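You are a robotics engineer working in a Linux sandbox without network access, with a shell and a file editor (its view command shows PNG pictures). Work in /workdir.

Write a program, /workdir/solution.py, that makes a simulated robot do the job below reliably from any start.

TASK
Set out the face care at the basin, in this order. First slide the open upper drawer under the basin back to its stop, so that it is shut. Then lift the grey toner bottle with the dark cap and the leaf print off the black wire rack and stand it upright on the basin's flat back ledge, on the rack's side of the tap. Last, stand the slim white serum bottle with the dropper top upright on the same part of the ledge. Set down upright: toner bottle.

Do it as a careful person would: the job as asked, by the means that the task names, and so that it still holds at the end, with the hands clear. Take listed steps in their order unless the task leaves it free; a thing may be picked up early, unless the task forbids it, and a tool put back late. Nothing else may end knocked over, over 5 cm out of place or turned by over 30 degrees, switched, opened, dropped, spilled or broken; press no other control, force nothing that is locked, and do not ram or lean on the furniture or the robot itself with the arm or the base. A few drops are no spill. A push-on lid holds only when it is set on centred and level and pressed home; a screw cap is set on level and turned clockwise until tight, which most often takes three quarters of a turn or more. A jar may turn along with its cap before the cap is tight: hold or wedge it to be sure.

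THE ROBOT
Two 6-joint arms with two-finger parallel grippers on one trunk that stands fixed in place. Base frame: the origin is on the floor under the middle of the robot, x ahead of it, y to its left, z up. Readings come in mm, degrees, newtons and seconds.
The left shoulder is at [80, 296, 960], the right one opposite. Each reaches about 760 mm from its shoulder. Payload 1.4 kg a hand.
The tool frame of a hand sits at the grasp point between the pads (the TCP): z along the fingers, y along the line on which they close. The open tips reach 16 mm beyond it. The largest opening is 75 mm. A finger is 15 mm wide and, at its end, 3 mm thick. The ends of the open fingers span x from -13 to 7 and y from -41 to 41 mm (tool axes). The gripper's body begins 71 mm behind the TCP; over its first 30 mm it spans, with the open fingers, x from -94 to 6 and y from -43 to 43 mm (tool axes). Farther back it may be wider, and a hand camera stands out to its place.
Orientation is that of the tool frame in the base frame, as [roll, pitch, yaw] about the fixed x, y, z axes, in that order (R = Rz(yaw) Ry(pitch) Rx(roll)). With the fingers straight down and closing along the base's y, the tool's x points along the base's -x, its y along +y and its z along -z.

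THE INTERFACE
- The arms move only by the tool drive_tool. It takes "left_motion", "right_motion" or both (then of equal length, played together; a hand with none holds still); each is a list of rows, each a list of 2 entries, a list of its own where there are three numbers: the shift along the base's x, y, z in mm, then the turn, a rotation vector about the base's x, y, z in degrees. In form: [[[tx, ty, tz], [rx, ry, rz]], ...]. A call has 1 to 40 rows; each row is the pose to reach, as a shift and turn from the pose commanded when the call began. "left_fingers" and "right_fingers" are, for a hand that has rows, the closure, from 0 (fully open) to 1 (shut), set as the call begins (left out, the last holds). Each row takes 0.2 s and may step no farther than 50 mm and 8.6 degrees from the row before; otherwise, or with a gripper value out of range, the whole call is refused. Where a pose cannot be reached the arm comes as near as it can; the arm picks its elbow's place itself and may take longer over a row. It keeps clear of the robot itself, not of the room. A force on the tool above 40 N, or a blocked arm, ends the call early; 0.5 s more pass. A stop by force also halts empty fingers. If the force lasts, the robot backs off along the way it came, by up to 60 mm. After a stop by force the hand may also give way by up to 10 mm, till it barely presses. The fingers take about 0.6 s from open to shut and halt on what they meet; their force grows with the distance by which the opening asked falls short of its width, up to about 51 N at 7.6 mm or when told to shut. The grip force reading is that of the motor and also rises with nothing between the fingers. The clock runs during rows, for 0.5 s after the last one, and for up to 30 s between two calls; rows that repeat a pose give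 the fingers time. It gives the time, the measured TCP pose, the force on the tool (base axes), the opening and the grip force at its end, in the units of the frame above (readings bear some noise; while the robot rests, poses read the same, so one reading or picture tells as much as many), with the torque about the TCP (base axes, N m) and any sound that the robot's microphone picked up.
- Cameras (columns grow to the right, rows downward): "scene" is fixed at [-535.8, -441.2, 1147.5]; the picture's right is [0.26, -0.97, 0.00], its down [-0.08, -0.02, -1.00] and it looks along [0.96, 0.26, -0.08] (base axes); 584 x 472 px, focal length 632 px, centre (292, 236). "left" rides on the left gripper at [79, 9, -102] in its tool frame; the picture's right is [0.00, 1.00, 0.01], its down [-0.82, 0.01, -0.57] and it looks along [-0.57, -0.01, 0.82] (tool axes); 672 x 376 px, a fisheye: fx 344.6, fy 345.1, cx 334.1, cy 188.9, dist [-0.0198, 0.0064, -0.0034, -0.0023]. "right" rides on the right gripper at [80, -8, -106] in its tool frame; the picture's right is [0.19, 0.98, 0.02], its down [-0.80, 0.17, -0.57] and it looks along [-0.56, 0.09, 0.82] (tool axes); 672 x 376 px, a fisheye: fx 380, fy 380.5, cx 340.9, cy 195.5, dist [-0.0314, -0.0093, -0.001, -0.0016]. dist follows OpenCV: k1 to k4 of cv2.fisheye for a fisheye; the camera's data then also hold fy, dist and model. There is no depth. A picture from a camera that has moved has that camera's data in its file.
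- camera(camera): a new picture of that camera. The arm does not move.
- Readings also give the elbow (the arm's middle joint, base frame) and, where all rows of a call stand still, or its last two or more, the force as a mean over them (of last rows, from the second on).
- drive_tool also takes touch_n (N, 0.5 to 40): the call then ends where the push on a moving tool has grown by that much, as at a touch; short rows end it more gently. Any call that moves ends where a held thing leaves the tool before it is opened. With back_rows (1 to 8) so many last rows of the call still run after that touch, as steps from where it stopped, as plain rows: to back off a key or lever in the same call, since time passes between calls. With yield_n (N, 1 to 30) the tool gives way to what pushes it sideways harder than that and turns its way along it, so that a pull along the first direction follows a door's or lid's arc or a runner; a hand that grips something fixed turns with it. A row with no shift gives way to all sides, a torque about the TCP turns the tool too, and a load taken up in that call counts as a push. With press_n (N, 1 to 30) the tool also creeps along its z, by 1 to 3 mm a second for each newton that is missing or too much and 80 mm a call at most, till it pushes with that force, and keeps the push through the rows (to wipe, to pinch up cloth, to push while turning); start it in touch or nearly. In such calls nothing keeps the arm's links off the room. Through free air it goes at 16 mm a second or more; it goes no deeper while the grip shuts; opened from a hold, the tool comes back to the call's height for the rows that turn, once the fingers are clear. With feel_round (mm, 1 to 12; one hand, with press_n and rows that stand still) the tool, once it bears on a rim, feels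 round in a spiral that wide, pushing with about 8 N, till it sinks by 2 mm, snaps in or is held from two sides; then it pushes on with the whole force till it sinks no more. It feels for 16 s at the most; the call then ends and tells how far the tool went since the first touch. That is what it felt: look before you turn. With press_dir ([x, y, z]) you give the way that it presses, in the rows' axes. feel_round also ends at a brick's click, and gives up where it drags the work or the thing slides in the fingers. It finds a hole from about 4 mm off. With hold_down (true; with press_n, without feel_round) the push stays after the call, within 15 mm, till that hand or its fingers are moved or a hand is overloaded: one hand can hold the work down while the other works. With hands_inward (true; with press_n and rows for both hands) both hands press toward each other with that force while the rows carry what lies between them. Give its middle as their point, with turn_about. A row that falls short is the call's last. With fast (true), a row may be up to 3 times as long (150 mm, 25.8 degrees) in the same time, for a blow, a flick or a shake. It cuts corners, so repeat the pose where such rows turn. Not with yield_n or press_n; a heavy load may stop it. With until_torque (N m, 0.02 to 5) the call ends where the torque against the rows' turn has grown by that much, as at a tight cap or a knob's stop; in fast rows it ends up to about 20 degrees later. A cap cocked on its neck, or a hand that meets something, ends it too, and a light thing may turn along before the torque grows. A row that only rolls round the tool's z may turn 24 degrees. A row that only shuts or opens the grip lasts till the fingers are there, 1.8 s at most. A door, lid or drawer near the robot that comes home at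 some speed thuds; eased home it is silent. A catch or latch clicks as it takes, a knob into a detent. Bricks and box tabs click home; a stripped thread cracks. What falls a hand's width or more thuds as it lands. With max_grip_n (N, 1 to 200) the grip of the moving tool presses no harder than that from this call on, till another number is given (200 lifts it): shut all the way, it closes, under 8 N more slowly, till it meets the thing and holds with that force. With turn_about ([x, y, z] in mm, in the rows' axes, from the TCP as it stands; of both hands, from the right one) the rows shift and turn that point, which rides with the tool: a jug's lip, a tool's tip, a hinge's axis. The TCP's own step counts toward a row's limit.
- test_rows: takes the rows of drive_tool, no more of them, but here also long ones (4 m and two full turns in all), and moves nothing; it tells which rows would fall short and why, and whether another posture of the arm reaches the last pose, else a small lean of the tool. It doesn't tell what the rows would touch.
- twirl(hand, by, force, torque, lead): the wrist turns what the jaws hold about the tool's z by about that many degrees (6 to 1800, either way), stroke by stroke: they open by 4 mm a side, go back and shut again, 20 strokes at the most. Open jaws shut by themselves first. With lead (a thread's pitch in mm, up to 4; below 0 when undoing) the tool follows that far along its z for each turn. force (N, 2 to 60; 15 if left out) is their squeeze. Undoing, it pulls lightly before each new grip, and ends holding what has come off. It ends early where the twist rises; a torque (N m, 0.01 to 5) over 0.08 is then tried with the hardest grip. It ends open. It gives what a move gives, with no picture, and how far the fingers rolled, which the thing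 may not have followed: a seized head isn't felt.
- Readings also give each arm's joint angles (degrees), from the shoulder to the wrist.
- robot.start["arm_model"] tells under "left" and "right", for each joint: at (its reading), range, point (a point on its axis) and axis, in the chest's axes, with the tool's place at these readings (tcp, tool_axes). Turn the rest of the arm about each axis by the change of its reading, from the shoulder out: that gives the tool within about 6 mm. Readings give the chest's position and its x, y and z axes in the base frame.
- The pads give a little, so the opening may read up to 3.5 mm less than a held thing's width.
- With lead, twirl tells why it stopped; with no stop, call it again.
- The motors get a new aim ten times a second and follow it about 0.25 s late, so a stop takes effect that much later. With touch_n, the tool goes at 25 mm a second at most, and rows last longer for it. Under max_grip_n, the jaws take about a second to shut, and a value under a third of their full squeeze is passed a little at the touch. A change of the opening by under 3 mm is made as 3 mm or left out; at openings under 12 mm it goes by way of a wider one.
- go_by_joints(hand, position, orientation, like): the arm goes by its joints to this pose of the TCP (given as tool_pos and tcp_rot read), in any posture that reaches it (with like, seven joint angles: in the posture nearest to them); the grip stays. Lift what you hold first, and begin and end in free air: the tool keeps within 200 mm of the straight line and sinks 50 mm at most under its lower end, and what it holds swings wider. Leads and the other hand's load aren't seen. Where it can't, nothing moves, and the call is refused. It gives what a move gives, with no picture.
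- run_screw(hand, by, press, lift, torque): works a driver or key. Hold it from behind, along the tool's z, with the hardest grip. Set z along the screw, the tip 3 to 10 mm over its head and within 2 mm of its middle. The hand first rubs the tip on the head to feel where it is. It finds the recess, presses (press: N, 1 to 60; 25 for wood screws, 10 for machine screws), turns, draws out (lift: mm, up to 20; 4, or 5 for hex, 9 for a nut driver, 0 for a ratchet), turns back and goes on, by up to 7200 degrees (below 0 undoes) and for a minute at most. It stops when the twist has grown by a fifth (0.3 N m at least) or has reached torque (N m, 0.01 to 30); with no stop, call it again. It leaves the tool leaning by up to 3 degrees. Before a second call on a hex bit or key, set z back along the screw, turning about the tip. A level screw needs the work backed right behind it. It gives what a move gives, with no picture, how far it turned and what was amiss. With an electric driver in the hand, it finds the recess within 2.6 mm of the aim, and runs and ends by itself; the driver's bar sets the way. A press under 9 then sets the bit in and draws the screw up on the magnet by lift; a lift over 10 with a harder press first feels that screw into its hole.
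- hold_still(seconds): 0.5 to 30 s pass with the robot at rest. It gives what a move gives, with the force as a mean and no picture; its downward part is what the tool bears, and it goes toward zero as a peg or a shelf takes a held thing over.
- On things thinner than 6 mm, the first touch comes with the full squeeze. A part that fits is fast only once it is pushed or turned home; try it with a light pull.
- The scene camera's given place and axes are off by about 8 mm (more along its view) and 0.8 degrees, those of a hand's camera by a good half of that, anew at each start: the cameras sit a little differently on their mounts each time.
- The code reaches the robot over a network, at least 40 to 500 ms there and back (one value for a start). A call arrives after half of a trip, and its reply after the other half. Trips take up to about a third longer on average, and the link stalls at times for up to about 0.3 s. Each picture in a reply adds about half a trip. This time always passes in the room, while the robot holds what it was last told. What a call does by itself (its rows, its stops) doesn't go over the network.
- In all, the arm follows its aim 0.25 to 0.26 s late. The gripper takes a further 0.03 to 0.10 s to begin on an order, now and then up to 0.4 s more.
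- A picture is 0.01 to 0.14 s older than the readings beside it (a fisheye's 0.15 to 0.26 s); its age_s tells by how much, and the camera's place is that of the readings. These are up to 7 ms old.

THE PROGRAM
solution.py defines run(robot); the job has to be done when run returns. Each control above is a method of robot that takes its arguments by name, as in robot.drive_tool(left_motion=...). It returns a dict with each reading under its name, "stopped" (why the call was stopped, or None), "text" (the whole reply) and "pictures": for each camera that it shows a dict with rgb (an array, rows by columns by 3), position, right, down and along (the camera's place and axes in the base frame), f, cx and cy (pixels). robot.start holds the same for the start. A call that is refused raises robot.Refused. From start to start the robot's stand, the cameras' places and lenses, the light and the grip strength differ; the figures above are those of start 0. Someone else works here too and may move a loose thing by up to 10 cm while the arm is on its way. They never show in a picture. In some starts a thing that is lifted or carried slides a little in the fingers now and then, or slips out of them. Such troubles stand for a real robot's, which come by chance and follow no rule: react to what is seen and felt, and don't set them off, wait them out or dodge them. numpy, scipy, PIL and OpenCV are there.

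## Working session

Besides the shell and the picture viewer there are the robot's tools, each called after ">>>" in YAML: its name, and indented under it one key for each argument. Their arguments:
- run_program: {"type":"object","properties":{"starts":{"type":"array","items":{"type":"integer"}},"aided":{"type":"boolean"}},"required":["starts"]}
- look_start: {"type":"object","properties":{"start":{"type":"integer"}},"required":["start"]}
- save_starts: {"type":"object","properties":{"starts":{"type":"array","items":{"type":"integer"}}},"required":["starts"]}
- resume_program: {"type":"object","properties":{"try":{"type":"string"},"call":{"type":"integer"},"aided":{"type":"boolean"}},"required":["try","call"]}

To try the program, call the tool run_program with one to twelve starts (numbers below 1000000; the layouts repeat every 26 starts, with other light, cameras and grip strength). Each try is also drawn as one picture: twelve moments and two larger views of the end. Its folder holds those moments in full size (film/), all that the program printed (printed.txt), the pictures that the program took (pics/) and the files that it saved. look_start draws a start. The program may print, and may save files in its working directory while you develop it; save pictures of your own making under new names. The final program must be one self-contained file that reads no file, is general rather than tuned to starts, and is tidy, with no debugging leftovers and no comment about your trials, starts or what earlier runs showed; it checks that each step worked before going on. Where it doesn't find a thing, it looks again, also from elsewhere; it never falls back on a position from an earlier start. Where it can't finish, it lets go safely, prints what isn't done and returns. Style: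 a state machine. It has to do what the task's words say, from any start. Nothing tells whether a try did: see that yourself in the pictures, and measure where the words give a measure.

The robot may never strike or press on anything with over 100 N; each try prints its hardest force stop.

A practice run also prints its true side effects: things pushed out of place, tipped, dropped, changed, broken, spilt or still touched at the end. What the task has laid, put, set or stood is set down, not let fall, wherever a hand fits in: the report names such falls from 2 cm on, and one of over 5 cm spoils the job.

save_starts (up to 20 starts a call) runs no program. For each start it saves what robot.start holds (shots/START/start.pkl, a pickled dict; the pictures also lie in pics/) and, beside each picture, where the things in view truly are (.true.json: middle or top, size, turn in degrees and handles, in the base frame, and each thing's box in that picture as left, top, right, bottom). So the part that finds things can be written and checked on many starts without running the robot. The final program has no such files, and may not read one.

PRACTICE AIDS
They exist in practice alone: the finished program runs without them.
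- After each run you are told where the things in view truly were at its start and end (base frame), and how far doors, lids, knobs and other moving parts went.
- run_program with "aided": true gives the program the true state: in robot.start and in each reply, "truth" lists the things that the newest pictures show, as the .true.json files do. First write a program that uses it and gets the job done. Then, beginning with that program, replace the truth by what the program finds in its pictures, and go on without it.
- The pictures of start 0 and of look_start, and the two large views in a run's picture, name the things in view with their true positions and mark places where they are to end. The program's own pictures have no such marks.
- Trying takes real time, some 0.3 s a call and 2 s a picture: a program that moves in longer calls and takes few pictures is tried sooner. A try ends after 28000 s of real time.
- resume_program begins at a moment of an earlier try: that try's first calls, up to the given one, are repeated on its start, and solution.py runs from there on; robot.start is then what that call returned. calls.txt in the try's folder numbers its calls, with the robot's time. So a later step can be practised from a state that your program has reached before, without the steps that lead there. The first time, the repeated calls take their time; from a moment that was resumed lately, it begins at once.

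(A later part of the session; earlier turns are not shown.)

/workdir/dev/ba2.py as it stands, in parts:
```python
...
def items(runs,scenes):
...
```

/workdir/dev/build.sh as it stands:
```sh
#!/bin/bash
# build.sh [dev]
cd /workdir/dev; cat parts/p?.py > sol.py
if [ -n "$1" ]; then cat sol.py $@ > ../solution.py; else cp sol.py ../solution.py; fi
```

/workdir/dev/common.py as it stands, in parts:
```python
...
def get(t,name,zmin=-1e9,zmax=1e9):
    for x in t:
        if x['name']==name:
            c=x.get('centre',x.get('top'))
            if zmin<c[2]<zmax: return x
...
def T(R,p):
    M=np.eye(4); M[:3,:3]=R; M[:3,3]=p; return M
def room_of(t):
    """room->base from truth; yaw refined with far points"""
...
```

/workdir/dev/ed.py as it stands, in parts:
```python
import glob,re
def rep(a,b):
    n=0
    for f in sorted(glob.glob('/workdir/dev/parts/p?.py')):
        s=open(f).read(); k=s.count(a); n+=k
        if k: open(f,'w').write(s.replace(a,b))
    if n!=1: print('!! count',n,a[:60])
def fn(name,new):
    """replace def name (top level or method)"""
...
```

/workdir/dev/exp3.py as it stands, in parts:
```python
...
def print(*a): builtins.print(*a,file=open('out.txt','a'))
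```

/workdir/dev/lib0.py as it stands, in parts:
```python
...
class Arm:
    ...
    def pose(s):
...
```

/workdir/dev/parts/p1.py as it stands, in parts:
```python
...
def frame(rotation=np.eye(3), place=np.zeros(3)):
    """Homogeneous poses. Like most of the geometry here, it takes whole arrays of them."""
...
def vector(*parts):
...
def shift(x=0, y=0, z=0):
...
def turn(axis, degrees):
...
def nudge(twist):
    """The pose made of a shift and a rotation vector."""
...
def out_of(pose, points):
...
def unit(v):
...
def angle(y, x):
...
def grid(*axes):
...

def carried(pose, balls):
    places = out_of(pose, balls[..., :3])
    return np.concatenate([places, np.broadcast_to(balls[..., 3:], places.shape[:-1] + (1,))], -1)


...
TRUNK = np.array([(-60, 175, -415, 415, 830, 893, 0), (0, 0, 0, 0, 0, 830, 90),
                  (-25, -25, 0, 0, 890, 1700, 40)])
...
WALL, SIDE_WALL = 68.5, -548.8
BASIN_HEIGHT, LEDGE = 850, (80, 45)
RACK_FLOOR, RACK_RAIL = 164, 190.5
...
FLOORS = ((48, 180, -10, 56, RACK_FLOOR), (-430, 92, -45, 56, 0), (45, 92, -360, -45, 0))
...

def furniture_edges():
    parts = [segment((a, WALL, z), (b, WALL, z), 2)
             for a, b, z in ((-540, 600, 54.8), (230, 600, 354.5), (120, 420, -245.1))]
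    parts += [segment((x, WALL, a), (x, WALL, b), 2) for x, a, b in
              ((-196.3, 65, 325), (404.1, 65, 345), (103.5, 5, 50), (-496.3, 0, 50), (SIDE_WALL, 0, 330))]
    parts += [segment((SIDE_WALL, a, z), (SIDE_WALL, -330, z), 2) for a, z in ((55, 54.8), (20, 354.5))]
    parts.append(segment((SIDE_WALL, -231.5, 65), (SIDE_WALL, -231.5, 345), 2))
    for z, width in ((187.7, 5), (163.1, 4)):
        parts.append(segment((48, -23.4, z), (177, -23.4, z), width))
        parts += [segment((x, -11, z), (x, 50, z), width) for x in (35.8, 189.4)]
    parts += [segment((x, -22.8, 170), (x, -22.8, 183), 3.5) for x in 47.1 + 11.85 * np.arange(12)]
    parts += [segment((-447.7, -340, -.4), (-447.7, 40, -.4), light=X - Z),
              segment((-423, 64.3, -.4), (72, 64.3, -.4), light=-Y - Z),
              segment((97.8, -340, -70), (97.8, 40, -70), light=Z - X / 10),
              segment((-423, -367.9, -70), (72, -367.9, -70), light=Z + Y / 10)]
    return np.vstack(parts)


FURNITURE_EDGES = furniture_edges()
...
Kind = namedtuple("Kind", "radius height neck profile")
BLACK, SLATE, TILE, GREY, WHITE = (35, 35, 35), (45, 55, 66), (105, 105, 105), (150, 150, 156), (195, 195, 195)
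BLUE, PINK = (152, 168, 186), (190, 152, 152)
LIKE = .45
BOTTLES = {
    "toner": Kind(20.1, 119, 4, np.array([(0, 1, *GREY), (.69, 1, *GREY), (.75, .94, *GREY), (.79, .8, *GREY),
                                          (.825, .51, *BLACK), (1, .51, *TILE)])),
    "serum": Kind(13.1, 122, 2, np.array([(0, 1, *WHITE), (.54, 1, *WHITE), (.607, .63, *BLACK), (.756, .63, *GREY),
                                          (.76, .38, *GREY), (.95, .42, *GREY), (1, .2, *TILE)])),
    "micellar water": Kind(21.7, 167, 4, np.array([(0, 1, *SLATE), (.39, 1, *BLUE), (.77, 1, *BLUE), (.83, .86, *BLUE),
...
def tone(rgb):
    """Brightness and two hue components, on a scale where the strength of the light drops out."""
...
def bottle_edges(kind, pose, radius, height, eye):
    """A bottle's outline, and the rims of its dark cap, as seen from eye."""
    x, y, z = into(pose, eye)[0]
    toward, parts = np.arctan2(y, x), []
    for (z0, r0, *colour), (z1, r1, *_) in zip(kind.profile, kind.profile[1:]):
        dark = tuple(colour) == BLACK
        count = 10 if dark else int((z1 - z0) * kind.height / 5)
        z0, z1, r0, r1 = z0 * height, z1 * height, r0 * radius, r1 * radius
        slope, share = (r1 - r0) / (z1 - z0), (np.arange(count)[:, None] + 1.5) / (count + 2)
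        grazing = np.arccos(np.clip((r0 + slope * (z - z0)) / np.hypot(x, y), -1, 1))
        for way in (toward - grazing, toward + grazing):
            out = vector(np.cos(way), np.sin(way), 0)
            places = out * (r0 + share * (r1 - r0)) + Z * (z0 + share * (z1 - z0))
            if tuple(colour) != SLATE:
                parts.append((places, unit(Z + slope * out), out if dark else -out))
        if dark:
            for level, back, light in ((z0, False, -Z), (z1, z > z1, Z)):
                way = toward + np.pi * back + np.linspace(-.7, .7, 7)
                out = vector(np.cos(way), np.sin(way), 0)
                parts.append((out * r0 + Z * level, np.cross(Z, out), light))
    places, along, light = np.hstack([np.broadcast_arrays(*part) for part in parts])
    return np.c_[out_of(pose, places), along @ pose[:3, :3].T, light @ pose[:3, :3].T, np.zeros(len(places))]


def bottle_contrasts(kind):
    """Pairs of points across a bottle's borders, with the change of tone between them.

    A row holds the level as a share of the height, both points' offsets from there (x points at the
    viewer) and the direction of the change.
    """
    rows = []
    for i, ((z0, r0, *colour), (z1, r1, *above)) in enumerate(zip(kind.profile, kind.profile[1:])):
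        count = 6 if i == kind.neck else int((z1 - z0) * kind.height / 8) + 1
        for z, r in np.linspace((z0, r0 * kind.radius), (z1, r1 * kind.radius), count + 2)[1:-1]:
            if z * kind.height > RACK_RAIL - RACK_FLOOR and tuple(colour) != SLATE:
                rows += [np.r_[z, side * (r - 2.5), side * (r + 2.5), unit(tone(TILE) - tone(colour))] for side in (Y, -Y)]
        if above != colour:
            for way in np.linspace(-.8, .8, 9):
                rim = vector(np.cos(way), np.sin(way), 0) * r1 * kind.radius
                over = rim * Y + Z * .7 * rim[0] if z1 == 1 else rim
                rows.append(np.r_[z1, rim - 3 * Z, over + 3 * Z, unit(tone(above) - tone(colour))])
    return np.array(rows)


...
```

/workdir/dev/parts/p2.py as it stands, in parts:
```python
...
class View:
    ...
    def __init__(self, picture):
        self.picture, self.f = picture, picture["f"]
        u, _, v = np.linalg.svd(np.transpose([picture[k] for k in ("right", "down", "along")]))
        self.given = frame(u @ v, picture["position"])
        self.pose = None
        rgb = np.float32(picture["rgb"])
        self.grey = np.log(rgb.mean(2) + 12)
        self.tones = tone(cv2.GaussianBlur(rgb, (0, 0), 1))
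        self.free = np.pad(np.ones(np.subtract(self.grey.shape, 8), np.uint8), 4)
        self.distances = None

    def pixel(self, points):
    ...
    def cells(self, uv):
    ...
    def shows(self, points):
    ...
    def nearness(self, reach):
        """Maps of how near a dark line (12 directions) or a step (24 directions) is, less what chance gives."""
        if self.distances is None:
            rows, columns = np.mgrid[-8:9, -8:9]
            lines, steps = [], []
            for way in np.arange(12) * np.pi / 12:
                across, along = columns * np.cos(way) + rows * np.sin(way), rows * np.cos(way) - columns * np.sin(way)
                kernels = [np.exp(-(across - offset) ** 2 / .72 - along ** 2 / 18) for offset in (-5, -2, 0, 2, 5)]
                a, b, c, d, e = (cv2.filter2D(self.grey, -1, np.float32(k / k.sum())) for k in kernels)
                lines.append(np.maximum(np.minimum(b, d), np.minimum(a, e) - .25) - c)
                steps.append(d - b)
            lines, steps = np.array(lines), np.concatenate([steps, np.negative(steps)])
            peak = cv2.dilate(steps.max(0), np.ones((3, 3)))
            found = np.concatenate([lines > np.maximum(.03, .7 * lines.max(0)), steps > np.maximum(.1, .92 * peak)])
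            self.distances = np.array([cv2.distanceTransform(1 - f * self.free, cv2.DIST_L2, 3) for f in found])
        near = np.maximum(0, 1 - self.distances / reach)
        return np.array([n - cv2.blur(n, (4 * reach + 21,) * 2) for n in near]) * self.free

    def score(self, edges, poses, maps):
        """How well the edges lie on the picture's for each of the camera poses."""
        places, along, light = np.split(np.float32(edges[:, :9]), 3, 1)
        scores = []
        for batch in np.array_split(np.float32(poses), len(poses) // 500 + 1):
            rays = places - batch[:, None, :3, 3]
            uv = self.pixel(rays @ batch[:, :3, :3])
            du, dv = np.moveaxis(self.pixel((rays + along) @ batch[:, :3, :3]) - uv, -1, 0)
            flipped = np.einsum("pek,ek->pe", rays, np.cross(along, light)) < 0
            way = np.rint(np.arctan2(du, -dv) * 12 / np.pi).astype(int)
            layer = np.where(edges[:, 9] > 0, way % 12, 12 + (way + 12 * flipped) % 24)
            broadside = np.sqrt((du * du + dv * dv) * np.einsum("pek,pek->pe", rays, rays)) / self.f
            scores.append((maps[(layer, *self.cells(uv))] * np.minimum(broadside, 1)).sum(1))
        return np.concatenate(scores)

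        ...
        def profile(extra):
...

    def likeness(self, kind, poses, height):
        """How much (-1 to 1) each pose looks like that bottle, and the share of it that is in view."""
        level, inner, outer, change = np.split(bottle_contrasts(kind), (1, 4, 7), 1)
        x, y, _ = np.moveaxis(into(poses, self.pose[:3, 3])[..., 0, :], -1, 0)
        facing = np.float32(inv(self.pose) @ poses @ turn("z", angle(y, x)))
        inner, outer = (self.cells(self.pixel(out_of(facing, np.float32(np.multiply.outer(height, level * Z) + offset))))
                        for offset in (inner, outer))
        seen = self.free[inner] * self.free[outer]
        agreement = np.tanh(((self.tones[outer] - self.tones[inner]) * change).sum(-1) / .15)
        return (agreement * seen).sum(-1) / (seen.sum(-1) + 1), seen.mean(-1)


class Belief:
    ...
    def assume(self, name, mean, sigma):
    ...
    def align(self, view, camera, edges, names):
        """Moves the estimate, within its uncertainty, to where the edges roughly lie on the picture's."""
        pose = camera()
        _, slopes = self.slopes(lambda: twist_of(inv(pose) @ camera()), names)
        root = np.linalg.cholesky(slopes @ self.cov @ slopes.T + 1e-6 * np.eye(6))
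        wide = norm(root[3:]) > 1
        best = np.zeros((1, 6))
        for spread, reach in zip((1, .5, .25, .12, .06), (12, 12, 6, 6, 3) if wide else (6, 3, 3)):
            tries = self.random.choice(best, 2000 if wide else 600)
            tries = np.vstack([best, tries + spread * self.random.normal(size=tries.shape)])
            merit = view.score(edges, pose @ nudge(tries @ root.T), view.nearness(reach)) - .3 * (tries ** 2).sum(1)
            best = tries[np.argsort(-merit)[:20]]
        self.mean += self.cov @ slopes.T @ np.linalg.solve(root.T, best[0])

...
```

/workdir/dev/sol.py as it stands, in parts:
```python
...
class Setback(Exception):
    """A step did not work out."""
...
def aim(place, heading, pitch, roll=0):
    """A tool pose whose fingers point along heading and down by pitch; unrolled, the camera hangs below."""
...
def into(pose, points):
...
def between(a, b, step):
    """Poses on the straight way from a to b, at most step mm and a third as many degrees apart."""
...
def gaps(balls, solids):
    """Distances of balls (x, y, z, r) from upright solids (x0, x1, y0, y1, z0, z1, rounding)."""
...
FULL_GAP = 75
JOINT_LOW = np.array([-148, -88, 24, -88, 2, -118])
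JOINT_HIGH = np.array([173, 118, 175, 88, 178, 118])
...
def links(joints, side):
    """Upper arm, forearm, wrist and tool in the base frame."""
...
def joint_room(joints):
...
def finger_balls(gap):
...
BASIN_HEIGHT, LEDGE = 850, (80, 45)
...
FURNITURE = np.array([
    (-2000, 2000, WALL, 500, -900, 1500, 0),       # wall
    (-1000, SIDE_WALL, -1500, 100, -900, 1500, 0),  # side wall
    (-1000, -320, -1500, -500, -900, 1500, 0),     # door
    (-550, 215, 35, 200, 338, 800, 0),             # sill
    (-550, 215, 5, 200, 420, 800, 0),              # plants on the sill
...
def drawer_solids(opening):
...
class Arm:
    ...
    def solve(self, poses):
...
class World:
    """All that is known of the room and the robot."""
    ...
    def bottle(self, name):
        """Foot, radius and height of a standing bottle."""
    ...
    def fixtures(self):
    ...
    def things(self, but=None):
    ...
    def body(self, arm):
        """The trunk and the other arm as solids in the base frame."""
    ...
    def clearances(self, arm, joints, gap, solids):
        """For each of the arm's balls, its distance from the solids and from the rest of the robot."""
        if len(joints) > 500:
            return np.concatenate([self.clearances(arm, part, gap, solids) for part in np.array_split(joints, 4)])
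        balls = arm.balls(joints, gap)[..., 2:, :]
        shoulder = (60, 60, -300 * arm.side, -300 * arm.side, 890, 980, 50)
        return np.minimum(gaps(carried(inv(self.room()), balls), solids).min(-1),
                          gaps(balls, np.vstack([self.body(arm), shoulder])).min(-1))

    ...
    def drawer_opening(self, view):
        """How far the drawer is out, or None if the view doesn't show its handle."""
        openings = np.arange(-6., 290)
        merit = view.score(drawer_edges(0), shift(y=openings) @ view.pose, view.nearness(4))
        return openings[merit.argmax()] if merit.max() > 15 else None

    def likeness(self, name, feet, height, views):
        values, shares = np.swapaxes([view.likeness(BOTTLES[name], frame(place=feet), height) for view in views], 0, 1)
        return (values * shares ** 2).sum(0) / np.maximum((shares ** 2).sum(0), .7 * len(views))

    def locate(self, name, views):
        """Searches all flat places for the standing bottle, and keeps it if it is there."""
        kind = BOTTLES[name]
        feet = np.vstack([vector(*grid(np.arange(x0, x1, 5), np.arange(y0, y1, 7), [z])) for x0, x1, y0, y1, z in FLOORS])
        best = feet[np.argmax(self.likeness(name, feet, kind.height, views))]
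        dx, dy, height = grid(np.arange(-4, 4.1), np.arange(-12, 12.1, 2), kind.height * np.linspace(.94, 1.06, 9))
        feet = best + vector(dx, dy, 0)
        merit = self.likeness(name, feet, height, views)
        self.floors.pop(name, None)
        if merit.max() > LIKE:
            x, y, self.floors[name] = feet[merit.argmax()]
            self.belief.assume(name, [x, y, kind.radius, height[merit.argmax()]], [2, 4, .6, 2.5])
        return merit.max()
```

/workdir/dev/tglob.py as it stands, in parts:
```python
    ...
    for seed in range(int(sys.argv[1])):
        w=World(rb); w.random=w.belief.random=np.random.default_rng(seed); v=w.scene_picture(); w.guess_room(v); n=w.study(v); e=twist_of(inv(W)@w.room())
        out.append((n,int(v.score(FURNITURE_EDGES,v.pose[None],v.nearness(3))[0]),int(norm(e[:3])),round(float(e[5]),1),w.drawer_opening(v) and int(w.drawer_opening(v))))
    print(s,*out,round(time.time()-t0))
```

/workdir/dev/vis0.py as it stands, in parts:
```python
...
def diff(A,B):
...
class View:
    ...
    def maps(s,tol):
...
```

View /tmp/a.png

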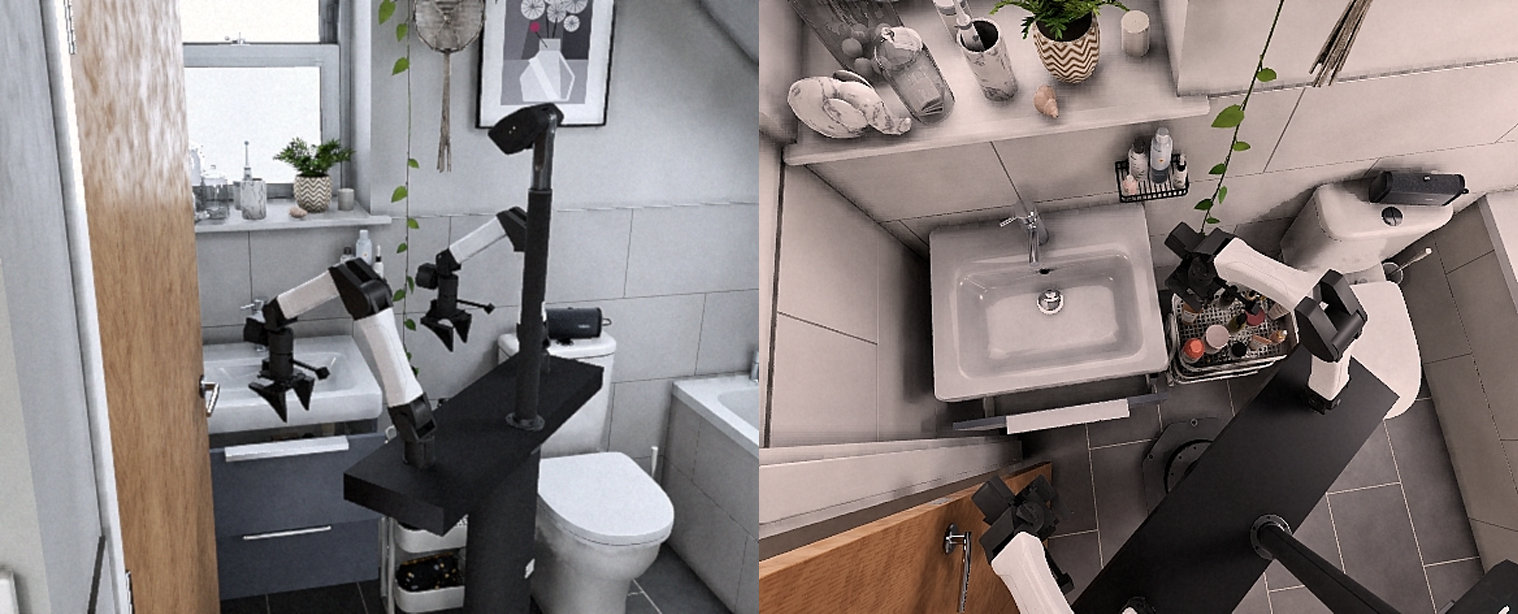

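```bash
cd /workdir/dev; python - <<'E'
from ed import *
rep('def carried(','''def hits(origins, ways, solids):
    """How far each ray goes, in lengths of its way, till it meets each solid's box."""
    ends = (np.float32(solids[:, :6]).reshape(-1, 3, 2).T - np.float32(origins)[..., None, :, None]) \\
        / np.float32(ways + 1e-9)[..., None, :, None]
    near, far = ends.min(-3).max(-2), ends.max(-3).min(-2)
    return np.where((near < far) & (near > 0), near, np.inf)


def carried(''')
rep('''def furniture_edges():''','''SURFACES = np.array([                              # large boxes and their colours
    (-2000, 2000, WALL, 500, -900, 1500, 140, 140, 140),
    (-1000, SIDE_WALL, -600, 100, -900, 1500, 140, 140, 140),
    (-1000, -480, -1200, -600, -900, 1500, 130, 90, 55),
    (-448, 102, -372, 100, -70, 0, 165, 165, 165),
    (-445, 92, -400, 100, -900, -70, 50, 53, 60),
    (-600, 1200, -2000, 100, -1000, -850, 45, 45, 45),
    (130, 950, -500, 100, -900, -150, 100, 100, 100),
])


def furniture_edges():''')
rep("((-540, 600, 54.8), (230, 600, 354.5), (120, 420, -245.1))","((-540, 1100, 54.8), (230, 1100, 354.5), (120, 420, -245.1))")
rep("((-196.3, 65, 325), (404.1, 65, 345), (103.5, 5, 50), (-496.3, 0, 50), (SIDE_WALL, 0, 330))]","((-196.3, 65, 325), (404.1, 65, 345), (1004, 65, 345), (103.5, 5, 50), (-496.3, 0, 50),\n               (SIDE_WALL, 0, 330))]")
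rep('''    def likeness(self, kind''','''    def resemblance(self, stands):
        """Correlation of the picture with a rough drawing of the room, for each pose of the robot in it."""
        across, down = grid(np.linspace(-1, 1, 13) * 320 / self.f, np.linspace(-1, 1, 9) * 200 / self.f)
        ways = vector(across, down, 1)
        ways = ways[self.shows(ways) & np.isinf(hits(self.given[:3, 3], ways @ self.given[:3, :3].T, TRUNK)).all(-1) > 0]
        poses = stands @ self.given
        met = hits(poses[:, None, :3, 3], ways @ poses[:, :3, :3].swapaxes(1, 2), SURFACES).argmin(-1)
        seen, drawn = cv2.blur(self.tones, (25, 25))[self.cells(self.pixel(ways))], tone(SURFACES[:, 6:])[met]
        seen, drawn = (unit((t - t.mean(-2, keepdims=True)).reshape(-1, seen.size)) for t in (seen, drawn))
        return drawn @ seen[0]

    def likeness(self, kind''')
fn('guess_room(','''
    def guess_room(self, views):
        """Tries all stands from which the rack can be reached, and assumes the one that suits the views.

        All views tell by their large surfaces; the first one also tells by its edges.
        """
        view = views[0]
        x, y, heading = self.random.uniform((-450, -1150, -10), (900, -350, 220), (200000, 3)).T
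        stands = shift(x, y, -BASIN_HEIGHT) @ turn("z", heading)
        shoulders = out_of(stands, np.array([(60, 300, 960), (60, -300, 960)]))
        stands = stands[(norm(shoulders - (60, 0, 200), axis=-1).min(1) < 850) & (shoulders[..., 1].max(1) < -150)]
        merit = view.score(FURNITURE_EDGES[::5], stands @ view.given, 16)
        best = np.argsort(-merit)[:3000]
        for kept, spread, reach in ((400, 1, 12), (200, .6, 12), (100, .5, 6), (50, .3, 6), (10, .2, 3)):
            merit = merit[best] + 20 * sum(each.resemblance(stands[best]) for each in views)
            twists = spread * self.random.normal(size=(12000, 6)) * (20, 20, 12, .7, .7, 3)
            twists[::12000 // kept] = 0
            stands = nudge(twists) @ np.repeat(stands[best[np.argsort(-merit)[:kept]]], 12000 // kept, 0)
            oddness = (stands[:, :2, 2] ** 2).sum(1) / .014 ** 2 + (stands[:, 2, 3] + BASIN_HEIGHT) ** 2 / 20 ** 2
            merit = view.score(FURNITURE_EDGES[::3], stands @ view.given, reach) - .5 * oddness
            best = merit.reshape(kept, -1).argmax(1) + np.arange(kept) * (12000 // kept)
        room = inv(stands[merit.argmax()])
        self.belief.assume("room", [*room[:3, 3], angle(room[1, 0], room[0, 0])], [30, 30, 20, 3])
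''')
rep("self.distances = None\n","self.distances, self.maps = None, {}\n")
rep('''        near = np.maximum(0, 1 - self.distances / reach)
        return np.array([n - cv2.blur(n, (4 * reach + 21,) * 2) for n in near]) * self.free
''','''        if reach not in self.maps:
            near = np.maximum(0, 1 - self.distances / reach)
            self.maps[reach] = np.float16([(n - cv2.blur(n, (4 * reach + 21,) * 2)) * self.free for n in near])
        return self.maps[reach]
''')
rep("def score(self, edges, poses, maps):","def score(self, edges, poses, reach):")
rep("        scores = []\n","        maps, scores = self.nearness(reach), []\n")
rep("view.nearness(reach)) - .3","reach) - .3")
rep("view.nearness(4))","3)")
# bottles: outline of light parts everywhere, sides of a cap only if it is black
rep("BLACK, SLATE, TILE, GREY, WHITE = (35, 35, 35), (45, 55, 66), (105, 105, 105), (150, 150, 156), (195, 195, 195)\nBLUE, PINK = (152, 168, 186), (190, 152, 152)",
    "BLACK, COAL, SLATE, TILE = (25, 25, 25), (50, 50, 50), (45, 55, 66), (105, 105, 105)\nGREY, WHITE, BLUE, PINK = (150, 150, 156), (195, 195, 195), (152, 168, 186), (190, 152, 152)\nLOST_IN_SHADOW = (COAL, SLATE)")
rep("(.825, .51, *BLACK)","(.825, .51, *COAL)")
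rep("dark = tuple(colour) == BLACK\n        count = 10 if dark else int((z1 - z0) * kind.height / 5)","dark = tuple(colour) in (BLACK, COAL)\n        count = 10 if dark else int(np.sqrt(3 * (z1 - z0) * kind.height))")
rep("            if tuple(colour) != SLATE:\n","            if tuple(colour) not in LOST_IN_SHADOW:\n")
rep("(.756, .63, *GREY),\n                                          (.76, .38, *GREY), (.95","(.756, .63, *GREY),\n                                          (.757, .38, *GREY), (.95")
fn('bottle_contrasts(','''
def bottle_contrasts(kind, span):
    """Pairs of points, span mm to either side of a bottle's borders, with the change of tone between them.

    A row holds the level as a share of the height, both points' offsets from there (x points at the
    viewer) and the direction of the change.
    """
    rows = []
    for (z0, r0, *colour), (z1, r1, *above) in zip(kind.profile, kind.profile[1:]):
        r0, r1, rise = r0 * kind.radius, r1 * kind.radius, (z1 - z0) * kind.height
        for z, r in np.linspace((z0, r0), (z1, r1), int(np.sqrt(2 * rise)) + 2)[1:-1]:
            if z * kind.height > RACK_RAIL - RACK_FLOOR and tuple(colour) not in LOST_IN_SHADOW:
                for side in (Y, -Y):
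                    out = span * unit(side * rise + Z * (r0 - r1))
                    rows.append(np.r_[z, side * r - out, side * r + out, unit(tone(TILE) - tone(colour))])
        for way in np.linspace(-.8, .8, 8) if above != colour else ():
            rim = vector(np.cos(way), np.sin(way), 0) * r1
            over = rim * Y + Z * .7 * rim[0] if z1 == 1 else rim
            rows.append(np.r_[z1, rim - span * Z, over + span * Z, unit(tone(above) - tone(colour))])
    return np.array(rows)
''')
rep("def likeness(self, kind, poses, height):","def likeness(self, kind, poses, height, span):")
rep("bottle_contrasts(kind), (1","bottle_contrasts(kind, span), (1")
rep(".sum(-1) / .15)",".sum(-1) / .25)")
fn('likeness(self, name','''
    def likeness(self, name, feet, height, views, span=2):
        values, shares = np.swapaxes([view.likeness(BOTTLES[name], frame(place=feet), height, span) for view in views], 0, 1)
        return (values * shares ** 2).sum(0) / np.maximum((shares ** 2).sum(0), .6 * len(views))
''')
fn('locate(','''
    def locate(self, name, views):
        """Searches all flat places for the standing bottle, and keeps it if it is there."""
        kind = BOTTLES[name]
        feet = np.vstack([vector(*grid(np.arange(x0, x1, 3), np.arange(y0, y1, 5), [z])) for x0, x1, y0, y1, z in FLOORS])
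        heights = np.full(len(feet), kind.height)
        merit = self.likeness(name, feet, heights, views, 4)
        for spread, span in ((3, 3), (1.5, 2), (.7, 1.5)):
            picks = self.random.choice(np.argsort(-merit)[:25], 2000)
            change = spread * self.random.normal(size=(2000, 3))
            feet, heights = feet[picks] + change * (1, 1, 0), heights[picks] + change[:, 2]
            merit = self.likeness(name, feet, heights, views, span) - 8 * (heights / kind.height - 1) ** 2
        self.floors.pop(name, None)
        if merit.max() > LIKE:
            x, y, self.floors[name] = feet[merit.argmax()]
            self.belief.assume(name, [x, y, kind.radius, heights[merit.argmax()]], [2, 4, .6, 2.5])
        return merit.max()
''')
E
./build.sh; sed -i 's/w.guess_room(v)/w.guess_room([v]+[a.window for a in w.arms])/; s/v.nearness(3))/3)/' tglob.py tloc.py test6.py
python tloc.py 006_start12 006_start7 006_start2 006_start16 006_start23 > /tmp/o1 & python tglob.py 3 16 19 17 20 4 1 11 18 2 7; wait; cat /tmp/o1
```

```text
16 (415, 287, 11, 0.3, 79) (435, 285, 14, 0.0, 79) (403, 288, 11, 0.5, 78) 20
19 (213, 151, 34, -0.7, 78) (221, 153, 26, -1.0, 78) (219, 154, 26, -1.0, 78) 19
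17 (330, 196, 22, -0.2, None) (331, 196, 22, -0.2, None) (330, 196, 22, -0.2, None) 20
20 (412, 267, 14, -0.3, 82) (412, 267, 16, -0.3, 82) (411, 267, 15, -0.3, 82) 18
4 (318, 225, 5, 0.6, 80) (318, 225, 5, 0.5, 80) (318, 225, 5, 0.6, 80) 19
1 (386, 266, 24, -0.3, 79) (386, 265, 24, -0.3, 79) (386, 266, 24, -0.3, 79) 17
11 (353, 221, 13, -0.2, 81) (352, 221, 13, -0.2, 81) (353, 221, 13, -0.2, 81) 17
18 (593, 366, 15, 0.5, 80) (594, 366, 15, 0.5, 80) (594, 366, 14, 0.5, 80) 16
2 (651, 422, 9, -0.0, 79) (651, 422, 9, -0.0, 79) (652, 422, 9, -0.0, 79) 17
7 (700, 468, 19, 0.6, 80) (700, 468, 19, 0.6, 80) (699, 468, 19, 0.6, 80) 17
006_start12 toner 0.79 false 0.41 [-1.2  0.3 -0.4  2.2]
006_start12 serum 0.69 false 0.39 [-3.5 -3.2  0.1  1.4]
006_start12 micellar water 0.74 false 0.24 [-1.3 -2.3  0.2 -0.9]
006_start12 shampoo 0.77 false 0.47 [-0.9 -1.5  0.6  1.6]
   end [[-0.7, 0.5, 0.0, 0.8], [-1.9, -0.5, -0.3, 0.2], [-0.8, -0.9, -0.2, 0.3], [-1.4, -0.9, 0.4, 0.3]] [0.58, 0.27, 0.25, 0.79]
006_start7 toner 0.66 false 0.32 [ 0.3 -1.  -0.4  0.5]
006_start7 serum 0.82 false 0.51 [-0.7 -0.3  0.1  0.7]
006_start7 micellar water 0.8 false 0.37 [-0.4  0.1  1.2 -1.6]
006_start7 shampoo 0.7 false 0.45 [-0.8 -0.4 -0.4  0.7]
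   end [[0.4, 0.6, 0.3, -0.6], [-0.4, 0.7, 0.1, -0.7], [-0.5, 1.0, 0.4, -1.2], [-0.7, 0.1, 0.0, 0.7]] [0.76, 0.29, 0.6, 0.86]
006_start2 toner 0.66 false 0.41 [-0.7 -2.8 -0.4  0.8]
006_start2 serum 0.71 false 0.3 [ 0.7 -1.4 -0.4 -0.1]
006_start2 micellar water 0.76 false 0.31 [-0.7  0.1  0.2 -0.3]
006_start2 shampoo 0.68 false 0.4 [-0.8 -0.1  0.1  1.6]
   end [[-1.4, 0.6, 0.5, 1.0], [-0.1, 1.1, 0.2, 0.6], [-0.9, 1.4, 0.2, 0.8], [-2.0, 1.6, 0.3, 2.6]] [0.74, 0.11, 0.45, 0.83]
006_start16 toner 0.65 false 0.41 [-0.2 -0.6  0.1  0.5]
006_start16 serum 0.84 false 0.3 [ 0.2 -0.3 -0.4  0. ]
006_start16 micellar water 0.73 false 0.33 [-0.3  1.7 -0.3  0.4]
006_start16 shampoo 0.78 false 0.38 [-0.6  1.4 -0.4  1. ]
   end [[-0.2, 0.5, 0.3, 0.0], [-0.0, 0.2, 0.1, 0.2], [-0.4, 1.2, -0.0, 0.4], [-0.4, 0.4, 0.0, 1.4]] [0.73, 0.41, 0.63, 0.9]
006_start23 toner 0.72 false 0.31 [-0.5 -2.4 -0.4  0.1]
006_start23 serum 0.77 false 0.19 [-0.3 -1.  -0.4  0.2]
006_start23 micellar water 0.78 false 0.27 [-0.5  0.4  0.7 -0.9]
006_start23 shampoo 0.73 false 0.38 [-0.6  1.3 -0.4  1.5]
   end [[0.2, -1.2, 0.1, -1.1], [-0.8, -0.6, -0.1, -0.9], [-0.4, -0.1, -0.0, -0.8], [-0.3, -0.1, -0.1, 1.5]] [0.84, 0.38, 0.48, 0.92]
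```

```bash
cd /workdir/dev/parts; cat > p4.py <<'E'
# ------------------------------------------------------------------------------------ planning

FINGERS = len(finger_balls(0))
LIFT, HOVER, PLAY = 35, 14, 8
Push = namedtuple("Push", "cost arm shut")
Grasp = namedtuple("Grasp", "pose heading pitch gap")


def crowding(clearance, wanted):
    return np.maximum(0, 1 - clearance / wanted) ** 2


def strain(joints):
    return crowding(joint_room(joints), 25) + 10 * crowding(joint_room(joints), 6)


def plan_route(world, arm, goal, gap, margin=25):
    """Joint rows to the goal through free air, by way of a point in between where needed."""
    start, solids = arm.joints(), np.vstack([world.fixtures(), world.things()])
    weights = np.array([1, 1, .8, .5, .4, .2])
    ends = world.clearances(arm, np.array([start, goal]), gap, solids).min(1) - 3

    def rows(vias, count):
        return np.concatenate([np.linspace(start, vias, count, axis=-2), np.linspace(vias, goal, count, axis=-2)], -2)

    best = vias = (start + goal)[None] / 2
    for spread in (10, 20, 40, 40, 20, 10, 5, 0):
        path = rows(vias, 12)
        wanted = np.minimum(ends[0] + norm((path - start) * weights, axis=-1), ends[1] + norm((path - goal) * weights, axis=-1))
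        clear = world.clearances(arm, path.reshape(-1, 6), gap, solids).min(1).reshape(len(vias), -1)
        lack = (np.minimum(wanted, margin) - clear).max(1).clip(0)
        order = np.argsort(30 * lack + norm(np.diff(path, axis=1) * weights, axis=-1).sum(1))
        best = vias[order[:3]]
        if lack[order[0]] == 0:
            break
        vias = world.random.choice(best, 100) + spread * world.random.normal(size=(100, 6))
        vias = np.vstack([best, vias.clip(JOINT_LOW + 6, JOINT_HIGH - 10)])
    if clear[order[0]].min() < min(4, *ends):
        raise Setback("there is no clear way")
    legs = ((start, best[0]), (best[0], goal))
    return np.vstack([np.linspace(a, b, int(norm((b - a) * np.sqrt(weights)) / 3) + 2)[1:] for a, b in legs])


def plan_look(world, arm, targets, eye, margin=25):
    """Joints at which the hand's camera, as near to eye as may be, sees the targets past the open fingers."""
    count, mount = 8000, arm.mount()
    eyes = eye + world.random.normal(size=(count, 3)) * world.random.uniform(15, 130, (count, 1))
    x, y, z = (targets.mean(0) - eyes).T
    heading, pitch, roll = 14 * world.random.normal(size=(3, count))
    poses = aim(eyes, angle(y, x) + heading, angle(-z, np.hypot(x, y)) + 33 + pitch, roll) @ shift(*-mount[:3, 3])
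    joints = arm.solve(poses)
    cost = norm(eyes - eye, axis=1) / 100 + 8 * (1 - arm.window.shows(into(poses @ mount, targets)).mean(1)) + strain(joints)
    best = np.argsort(cost)[:1200]
    clear = world.clearances(arm, joints[best], FULL_GAP, np.vstack([world.fixtures(), world.things()])).min(1)
    sight = out_of(world.room(), np.linspace(eyes[best], targets.mean(0), 12, axis=1))
    blocked = gaps(np.insert(sight, 3, 25, -1), world.body(arm)).min((1, 2)) < 0
    choice = np.argmin(cost[best] + 30 * crowding(clear, 1.5 * margin) + 3 * blocked)
    if clear[choice] < margin / 2 or joint_room(joints[best[choice]]) < 0:
        raise Setback("there is no place to look from")
    return joints[best[choice]]


def plan_push(world, arm):
    """The pose at which the shut fingers hold the drawer against its stop, with room and little give."""
    x, z, heading, pitch, roll = grid(np.arange(-300, 70, 40), (-105, -118, -135, -160), np.arange(45, 140, 15),
                                      np.arange(0, 65, 10), np.arange(-90, 91, 45))
    poses = aim(vector(x, -600, z), heading, pitch, roll) @ shift(z=-15)
    fingers = carried(poses, finger_balls(0))
    poses = shift(y=drawer_solids(0)[1, 2] - (fingers[..., 1] + fingers[..., 3]).max(1)) @ poses
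    openings = np.linspace(0, world.opening + 25, 3)
    joints = arm.solve(shift(y=-openings)[:, None] @ poses)
    fit = joint_room(joints).min(0) > 6
    if not fit.any():
        return Push(np.inf, arm, None)
    poses, joints = poses[fit], joints[:, fit]
    cost = strain(joints).max(0) + 8 * crowding(
        gaps(carried(poses, finger_balls(0)), np.vstack([FURNITURE, drawer_solids(0)[:1]])).min((1, 2)), 12)
    for opening, stage in zip(openings, joints):
        clear = world.clearances(arm, stage, 0, np.vstack([FURNITURE, drawer_solids(min(opening, world.opening))]))
        cost = cost + 8 * crowding(clear[:, :-FINGERS].min(1), 35)
    moved = links(joints[0][:, None] + np.eye(6), arm.side)[3] - links(joints[0][:, None], arm.side)[3]
    levers = moved[..., :3, 3] @ world.room()[:3, 1]
    cost = cost + norm(levers / (8, 8, 8, 1, 1, 1), axis=1)
    return Push(cost.min(), arm, poses[cost.argmin()])


def hold(world, name, feet, heading, pitch, depth):
    """Tool poses that have the bottle's cap depth mm beyond the grasp point when it stands at feet."""
    kind, height = BOTTLES[name], world.belief[name][3]
    level = kind.profile[kind.neck, 0] * height + 11
    return aim(feet + Z * level, heading, pitch) @ shift(2, 0, -depth)


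def bottle_balls(world, name):
    kind, (_, _, radius, height) = BOTTLES[name], world.belief[name]
    levels, ways = np.linspace(radius, height - 8, 9), np.arange(8) * np.pi / 4
    girths = np.minimum(radius * np.interp(levels / height, *kind.profile.T[:2]), height - levels)
    return np.vstack([vector(0, 0, levels, girths), vector((radius - 3) * np.cos(ways), (radius - 3) * np.sin(ways), 3, 3)])


def plan_spot(world, arm, name, pitch, wish):
    """Cost, place and heading for standing the bottle on the ledge with the tool at that pitch."""
    radius = world.belief[name][2]
    x, y, heading = grid(*(np.linspace(-1, 1, n) * (half - radius - 7) for half, n in zip(LEDGE, (13, 5))),
                         np.arange(50, 175, 8))
    feet = vector(x, y, 0)
    joints = arm.solve(hold(world, name, feet, heading, pitch, 5))
    others = world.things(but=name)
    beside = gaps(carried(frame(place=feet), bottle_balls(world, name)), others).min((1, 2), initial=99)
    cost = strain(joints) + norm(feet - wish, axis=1) / 100 + 10 * crowding(beside, 20)
    best = np.argsort(cost)[:300]
    clear = world.clearances(arm, joints[best], 2 * radius, np.vstack([world.fixtures(), others])).min(1)
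    cost = cost[best] + 8 * crowding(clear, 18)
    return cost.min(), feet[best[cost.argmin()]], heading[best[cost.argmin()]]


def plan_grasp(world, arm, name, wish):
    """The grasp on the cap that keeps clearest of the neighbours and also lets the bottle be set down."""
    kind, (foot, radius, _) = BOTTLES[name], world.bottle(name)
    gap = 2 * radius * kind.profile[kind.neck, 1] + PLAY
    pitches = np.arange(-12, 37, 4)
    spot_costs = [plan_spot(world, arm, name, pitch, wish)[0] for pitch in pitches]
    heading, pitch, depth = grid(np.arange(50, 180, 3), np.arange(-12, 37, 2), (3, 6, 9))
    poses = hold(world, name, foot, heading, pitch, depth)
    stages = np.array([poses, poses @ shift(z=-15), poses @ shift(z=-35), shift(z=LIFT) @ poses])
    cost = np.interp(pitch, pitches, spot_costs) + strain(arm.solve(stages)).max(0) + (depth / 10) ** 2 + abs(pitch - 20) / 50
    best = np.argsort(cost)[:1000]
    cost, joints = cost[best], arm.solve(stages[:, best]).reshape(-1, 6)
    for solids, wanted, weight in ((world.fixtures(), 15, 8), (world.things(but=name), 8, 1.5)):
        clear = world.clearances(arm, joints, gap, solids).min(1).reshape(len(stages), -1).min(0)
        cost += weight * crowding(clear, wanted)
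    choice = best[cost.argmin()]
    if joint_room(arm.solve(poses[choice])) < 0:
        raise Setback(f"the {name} is out of reach")
    return Grasp(poses[choice], heading[choice], pitch[choice], gap)


def plan_carry(world, arm, name, start, grip, spot, heading):
    """Tool poses that take the upright bottle from start to just over the spot.

    grip is the bottle's pose in the tool frame. The way runs level, then down, then level again.
    """
    foot = (start @ grip)[:3, 3]
    first = np.r_[foot, 0]
    last = np.r_[spot + Z * HOVER, heading - angle(start[1, 2], start[0, 2])]
    solids, load = np.vstack([world.fixtures(), world.things(but=name)]), carried(grip, bottle_balls(world, name))

    def poses_at(points):
        return frame(place=points[..., :3]) @ turn("z", points[..., 3]) @ shift(*-foot) @ start

    def judge(ways, whole):
        points = np.linspace(ways[:, :-1], ways[:, 1:], 9, axis=2)[:, :, 1:].reshape(len(ways), -1, 4)
        poses = poses_at(points)
        joints = arm.solve(poses)
        cost = 4 * crowding(gaps(carried(poses, load), solids).min((-1, -2)), 14) + strain(joints) / 2
        if whole:
            cost += 2 * crowding(world.clearances(arm, joints.reshape(-1, 6), 20, solids).min(1), 14).reshape(cost.shape)
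        lengths = np.repeat(norm(np.diff(ways, axis=1), axis=-1), 8, 1) / 8
        return cost.max(1) + ((cost + .15) * lengths).sum(1) / 40

    count = 600
    bearing, distance = world.random.uniform((0, 15), (2 * np.pi, 110), (count, 2)).T
    ways = np.tile([first, first, last, last, last], (count, 1, 1))
    ways[:, 1] += vector(distance * np.cos(bearing), distance * np.sin(bearing), 0, world.random.normal(0, 12, count))
    ways[:, 2:4] += world.random.normal(size=(count, 1, 4)) * (25, 25, 0, 10)
    ways[:, 2, 2] = foot[2]
    best = ways[np.argsort(np.concatenate([judge(part, False) for part in np.split(ways, 6)]))[:40]]
    for spread in (14, 10, 7, 5, 4, 3):
        ways = world.random.choice(best, 80)
        ways[:, 1:4] += spread * world.random.normal(size=(80, 3, 4)) * world.random.integers(2, size=(80, 3, 1))
        ways = np.concatenate([best, ways])
        best = ways[np.argsort(judge(ways, True))[:5]]
    return poses_at(best[0, 1:])


E
cd ..; python - <<'E'
from ed import *
rep("return np.minimum(gaps(carried(inv(self.room()), balls), solids).min(-1),","return np.minimum(gaps(carried(inv(self.room()), balls), solids).min(-1, initial=999),")
E
./build.sh; cat > tplan.py <<'E'
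import common as c, time, sys
from sol import *
np.set_printoptions(precision=0,suppress=True,linewidth=200)
TN={'toner':'face toner bottle','serum':'face serum bottle','micellar water':'micellar water bottle','shampoo':'travel shampoo bottle'}
class R:
    def camera(s,camera): return s.start
def world(s):
    d,t=c.load(s); W=c.room_of(t); rb=R(); rb.start=d; w=World(rb)
    w.belief.assume('room',[*W[:3,3],angle(W[1,0],W[0,0])],[1]*4); w.opening=80
    for n,k in TN.items():
        b=c.get(t,k,900)
        v=np.r_[into(W,np.array(b['centre']))[0,:2],b['size'][0]/2,b['size'][2]] if b else {'shampoo':[61,-2,14.6,66],'micellar water':[127,26,21.7,167]}[n]
        w.belief.assume(n,v,[1]*4); w.floors[n]=164
    return w
def hpr(M):
    h=angle(M[1,2],M[0,2]); p=angle(-M[2,2],np.hypot(*M[:2,2])); r=inv(aim(M[:3,3],h,p))@M; return np.r_[M[:3,3],h,p,angle(r[1,0],r[0,0])].round().astype(int).tolist()
if __name__=='__main__':
  for s in (map(int,sys.argv[2:]) if sys.argv[2:] else range(26)):
    w=world(s); t0=time.time()
    if sys.argv[1]=='push':
        out=[]
        for a in w.arms:
            p=plan_push(w,a)
            if p.shut is not None: out.append((a.name[0],round(float(p.cost),1),hpr(p.shut),[int(w.clearances(a,a.solve(shift(y=-o)@p.shut)[None],0,np.vstack([FURNITURE,drawer_solids(min(o,80))]))[:,:-FINGERS].min()) for o in(0,105)]))
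        print(s,*out,round(time.time()-t0))
    else:
        w.opening=0; a=w.arms[0]
        for n,wish in (('toner',(-45,10,0)),('serum',(15,0,0))):
            g=plan_grasp(w,a,n,wish); cost,spot,h=plan_spot(w,a,n,g.pitch,wish); grip=inv(g.pose)@shift(*w.bottle(n)[0]); st=shift(z=LIFT)@g.pose
            P=plan_carry(w,a,n,st,grip,spot,h); Q=np.concatenate([between(x,y,4) for x,y in zip([st,*P],P)]); so=np.vstack([w.fixtures(),w.things(n)])
            print(s,n[0],'h,p,d',g.heading,g.pitch,round((inv(g.pose)@np.r_[w.bottle(n)[0][:2],g.pose[2,3],1])[2]),'cl %.1f'%w.clearances(a,a.solve(g.pose)[None],g.gap,so).min(),'jr',int(joint_room(a.solve(g.pose))),'spot',spot[:2],h,'cl',int(w.clearances(a,a.solve(shift(z=-HOVER)@P[-1:]),g.gap,so).min()),'carry jr',int(joint_room(a.solve(Q)).min()),'load %.1f'%gaps(carried(Q@grip,bottle_balls(w,n)),so).min(),'arm %.1f'%w.clearances(a,a.solve(Q),20,so).min(),(P@grip)[0,:3,3],round(time.time()-t0))
            w.belief.mean[w.belief.slots[n][:2]]=spot[:2]; w.floors[n]=0
E
export OMP_NUM_THREADS=1; python tplan.py push > /tmp/o1 & python tplan.py grasp 0 1 2 3 4 7 8 9 15 17 19; wait; cat /tmp/o1
```

```text
0 t h,p,d 83 0 3 cl 3.7 jr 41 spot [-44.   9.] 90 cl 20 carry jr 32 load 6.4 arm 7.8 [ 23.  36. 201.] 2
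0 s h,p,d 65 20 3 cl 12.5 jr 34 spot [ 10. -13.] 74 cl 19 carry jr 25 load 10.8 arm 13.5 [158. -79. 238.] 3
1 t h,p,d 80 0 3 cl 1.8 jr 46 spot [-45.   9.] 90 cl 20 carry jr 30 load 5.8 arm 6.1 [ 51.  39. 197.] 2
1 s h,p,d 65 20 3 cl 5.9 jr 41 spot [ 20. -12.] 66 cl 18 carry jr 24 load 10.9 arm 9.1 [138. -72. 243.] 3
2 t h,p,d 77 -2 9 cl 2.2 jr 29 spot [-44.   9.] 90 cl 17 carry jr 20 load 5.8 arm 11.0 [ 28.  36. 202.] 2
2 s h,p,d 74 20 3 cl 7.5 jr 37 spot [ 10. -12.] 82 cl 14 carry jr 27 load 11.4 arm 9.5 [129. -94. 225.] 3
3 t h,p,d 89 2 9 cl -0.6 jr 24 spot [-44.   9.] 106 cl 16 carry jr 6 load 4.9 arm 5.6 [ 40.  40. 202.] 2
3 s h,p,d 77 12 3 cl 6.2 jr 27 spot [ 50. -26.] 122 cl 15 carry jr 23 load 12.5 arm 8.5 [139. -97. 238.] 3
4 t h,p,d 86 0 9 cl 0.3 jr 20 spot [-53.   9.] 114 cl 14 carry jr 12 load 5.6 arm 8.3 [  5.  36. 201.] 1
4 s h,p,d 86 0 3 cl 8.9 jr 21 spot [ 40. -25.] 138 cl 12 carry jr 22 load 11.8 arm 10.9 [159. -36. 217.] 3
7 t h,p,d 80 0 3 cl 1.6 jr 37 spot [-44.   9.] 90 cl 16 carry jr 30 load 6.7 arm 9.6 [  2.  35. 202.] 1
7 s h,p,d 68 20 3 cl 12.9 jr 36 spot [ 20. -12.] 74 cl 17 carry jr 22 load 11.7 arm 9.9 [136. -56. 231.] 3
8 t h,p,d 89 0 9 cl -1.9 jr 22 spot [-43.   8.] 106 cl 14 carry jr 7 load 3.2 arm 5.6 [ 25.  38. 199.] 1
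8 s h,p,d 77 12 3 cl 4.6 jr 33 spot [ 50. -26.] 122 cl 17 carry jr 24 load 11.6 arm 8.4 [186. -64. 224.] 3
9 t h,p,d 101 -10 8 cl -7.3 jr 19 spot [-53. -18.] 130 cl 0 carry jr 11 load -2.5 arm -1.3 [ 97. -45. 231.] 1
9 s h,p,d 83 4 3 cl 6.2 jr 32 spot [ 50. -25.] 130 cl 17 carry jr 28 load 12.3 arm 10.2 [177. -22. 230.] 3
15 t h,p,d 83 6 6 cl -0.3 jr 39 spot [-44.   9.] 106 cl 21 carry jr 39 load 6.8 arm 7.4 [-26.  30. 202.] 1
15 s h,p,d 74 14 3 cl 3.0 jr 39 spot [ 20. -12.] 82 cl 18 carry jr 17 load 10.4 arm 7.8 [185. -22. 212.] 3
17 t h,p,d 98 0 9 cl -6.2 jr 23 spot [-45.   9.] 114 cl 13 carry jr 10 load -2.9 arm 0.6 [ 96. -48. 212.] 2
17 s h,p,d 83 12 3 cl 4.6 jr 35 spot [  0. -25.] 90 cl 16 carry jr 13 load 10.4 arm 7.8 [ 134. -101.  227.] 3
19 t h,p,d 104 -6 9 cl -11.1 jr 19 spot [-44. -18.] 122 cl 0 carry jr 8 load -3.0 arm -4.1 [ 86. -52. 248.] 2
19 s h,p,d 77 -2 3 cl 0.8 jr 28 spot [ 60. -25.] 130 cl 22 carry jr 25 load 7.1 arm 3.9 [ 149. -111.  221.] 3
0 ('r', 5.3, [-96, -373, -155, 105, 20, -45], [23, 19]) ('l', 6.3, [-180, -372, -152, 90, 30, -90], [18, 43]) 1
1 ('r', 1.1, [64, -374, -157, 105, 10, -90], [59, 42]) ('l', 6.2, [24, -373, -100, 105, 20, -45], [12, 45]) 0
2 ('r', 1.3, [64, -373, -113, 105, 20, -90], [41, 42]) ('l', 1.5, [-180, -373, -132, 90, 10, -90], [32, 44]) 1
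3 ('r', 1.5, [64, -373, -100, 105, 20, -90], [41, 34]) ('l', 1.6, [-180, -373, -132, 90, 10, -90], [36, 44]) 1
4 ('r', 3.7, [66, -372, -98, 120, 30, -90], [29, 20]) ('l', 1.2, [-180, -373, -132, 90, 10, -90], [36, 39]) 1
5 ('r', 1.7, [-136, -373, -155, 105, 20, -90], [30, 34]) ('l', 5.4, [-177, -372, -152, 105, 30, -90], [20, 43]) 1
6 ('r', 1.4, [24, -373, -130, 105, 20, -90], [41, 43]) ('l', 1.7, [-180, -373, -132, 90, 10, -90], [36, 44]) 1
7 ('r', 1.4, [64, -373, -130, 105, 20, -90], [39, 37]) ('l', 1.2, [56, -374, -102, 75, 10, 90], [32, 49]) 0
8 ('r', 1.3, [24, -373, -130, 105, 20, -90], [41, 45]) ('l', 2.3, [-180, -373, -130, 90, 20, -90], [28, 44]) 1
9 ('r', 1.4, [64, -373, -100, 105, 20, -90], [41, 48]) ('l', 1.3, [-180, -373, -132, 90, 10, -90], [32, 44]) 1
10 ('r', 6.0, [23, -371, -125, 105, 40, -90], [20, 18]) ('l', 2.3, [-180, -373, -130, 90, 20, -90], [28, 36]) 1
11 ('r', 20.0, [-94, -371, -150, 120, 40, -90], [7, 4]) ('l', 6.0, [-180, -372, -152, 90, 30, -90], [18, 32]) 1
12 ('r', 1.8, [-56, -373, -130, 105, 20, -90], [30, 41]) ('l', 2.5, [-180, -373, -130, 90, 20, -90], [28, 44]) 1
13 ('r', 4.3, [-56, -373, -155, 105, 20, -45], [23, 24]) ('l', 6.0, [-217, -372, -152, 105, 30, -90], [20, 24]) 1
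14 ('r', 1.1, [64, -373, -100, 105, 20, -90], [41, 44]) ('l', 1.6, [-176, -374, -132, 105, 10, -90], [32, 54]) 1
15 ('r', 29.5, [-214, -371, -152, 120, 30, -45], [5, -11]) ('l', 32.7, [-220, -371, -150, 90, 40, -90], [6, -15]) 1
16 ('r', 13.6, [26, -370, -125, 120, 40, -45], [4, 10]) ('l', 1.6, [-180, -373, -132, 90, 10, -90], [36, 36]) 1
17 ('r', 1.3, [64, -373, -100, 105, 20, -90], [41, 32]) ('l', 2.3, [-180, -373, -130, 90, 20, -90], [28, 44]) 1
18 ('r', 1.4, [24, -373, -130, 105, 20, -90], [41, 44]) ('l', 1.8, [-180, -373, -132, 90, 10, -90], [36, 44]) 1
19 ('r', 1.4, [64, -373, -100, 105, 20, -90], [41, 58]) ('l', 1.5, [-180, -373, -132, 90, 10, -90], [36, 44]) 1
20 ('r', 3.4, [-173, -373, -157, 120, 10, -45], [25, 34]) ('l', 5.4, [-177, -372, -152, 105, 30, -90], [20, 45]) 1
21 ('r', 5.6, [26, -371, -108, 120, 40, -90], [19, 19]) ('l', 2.1, [-180, -373, -155, 90, 20, -90], [28, 30]) 1
22 ('r', 17.0, [-134, -371, -152, 120, 30, -45], [5, 21]) ('l', 5.9, [-180, -372, -152, 90, 30, -90], [18, 32]) 1
23 ('r', 1.7, [-176, -373, -130, 105, 20, -90], [30, 37]) ('l', 6.6, [-180, -372, -152, 90, 30, -90], [18, 43]) 1
24 ('r', 16.1, [-134, -371, -152, 120, 30, -45], [5, 26]) ('l', 5.9, [-180, -372, -152, 90, 30, -90], [18, 33]) 1
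25 ('r', 2.6, [-136, -373, -130, 105, 20, -90], [30, 23]) ('l', 8.1, [-180, -372, -128, 90, 30, -90], [21, 42]) 1
```

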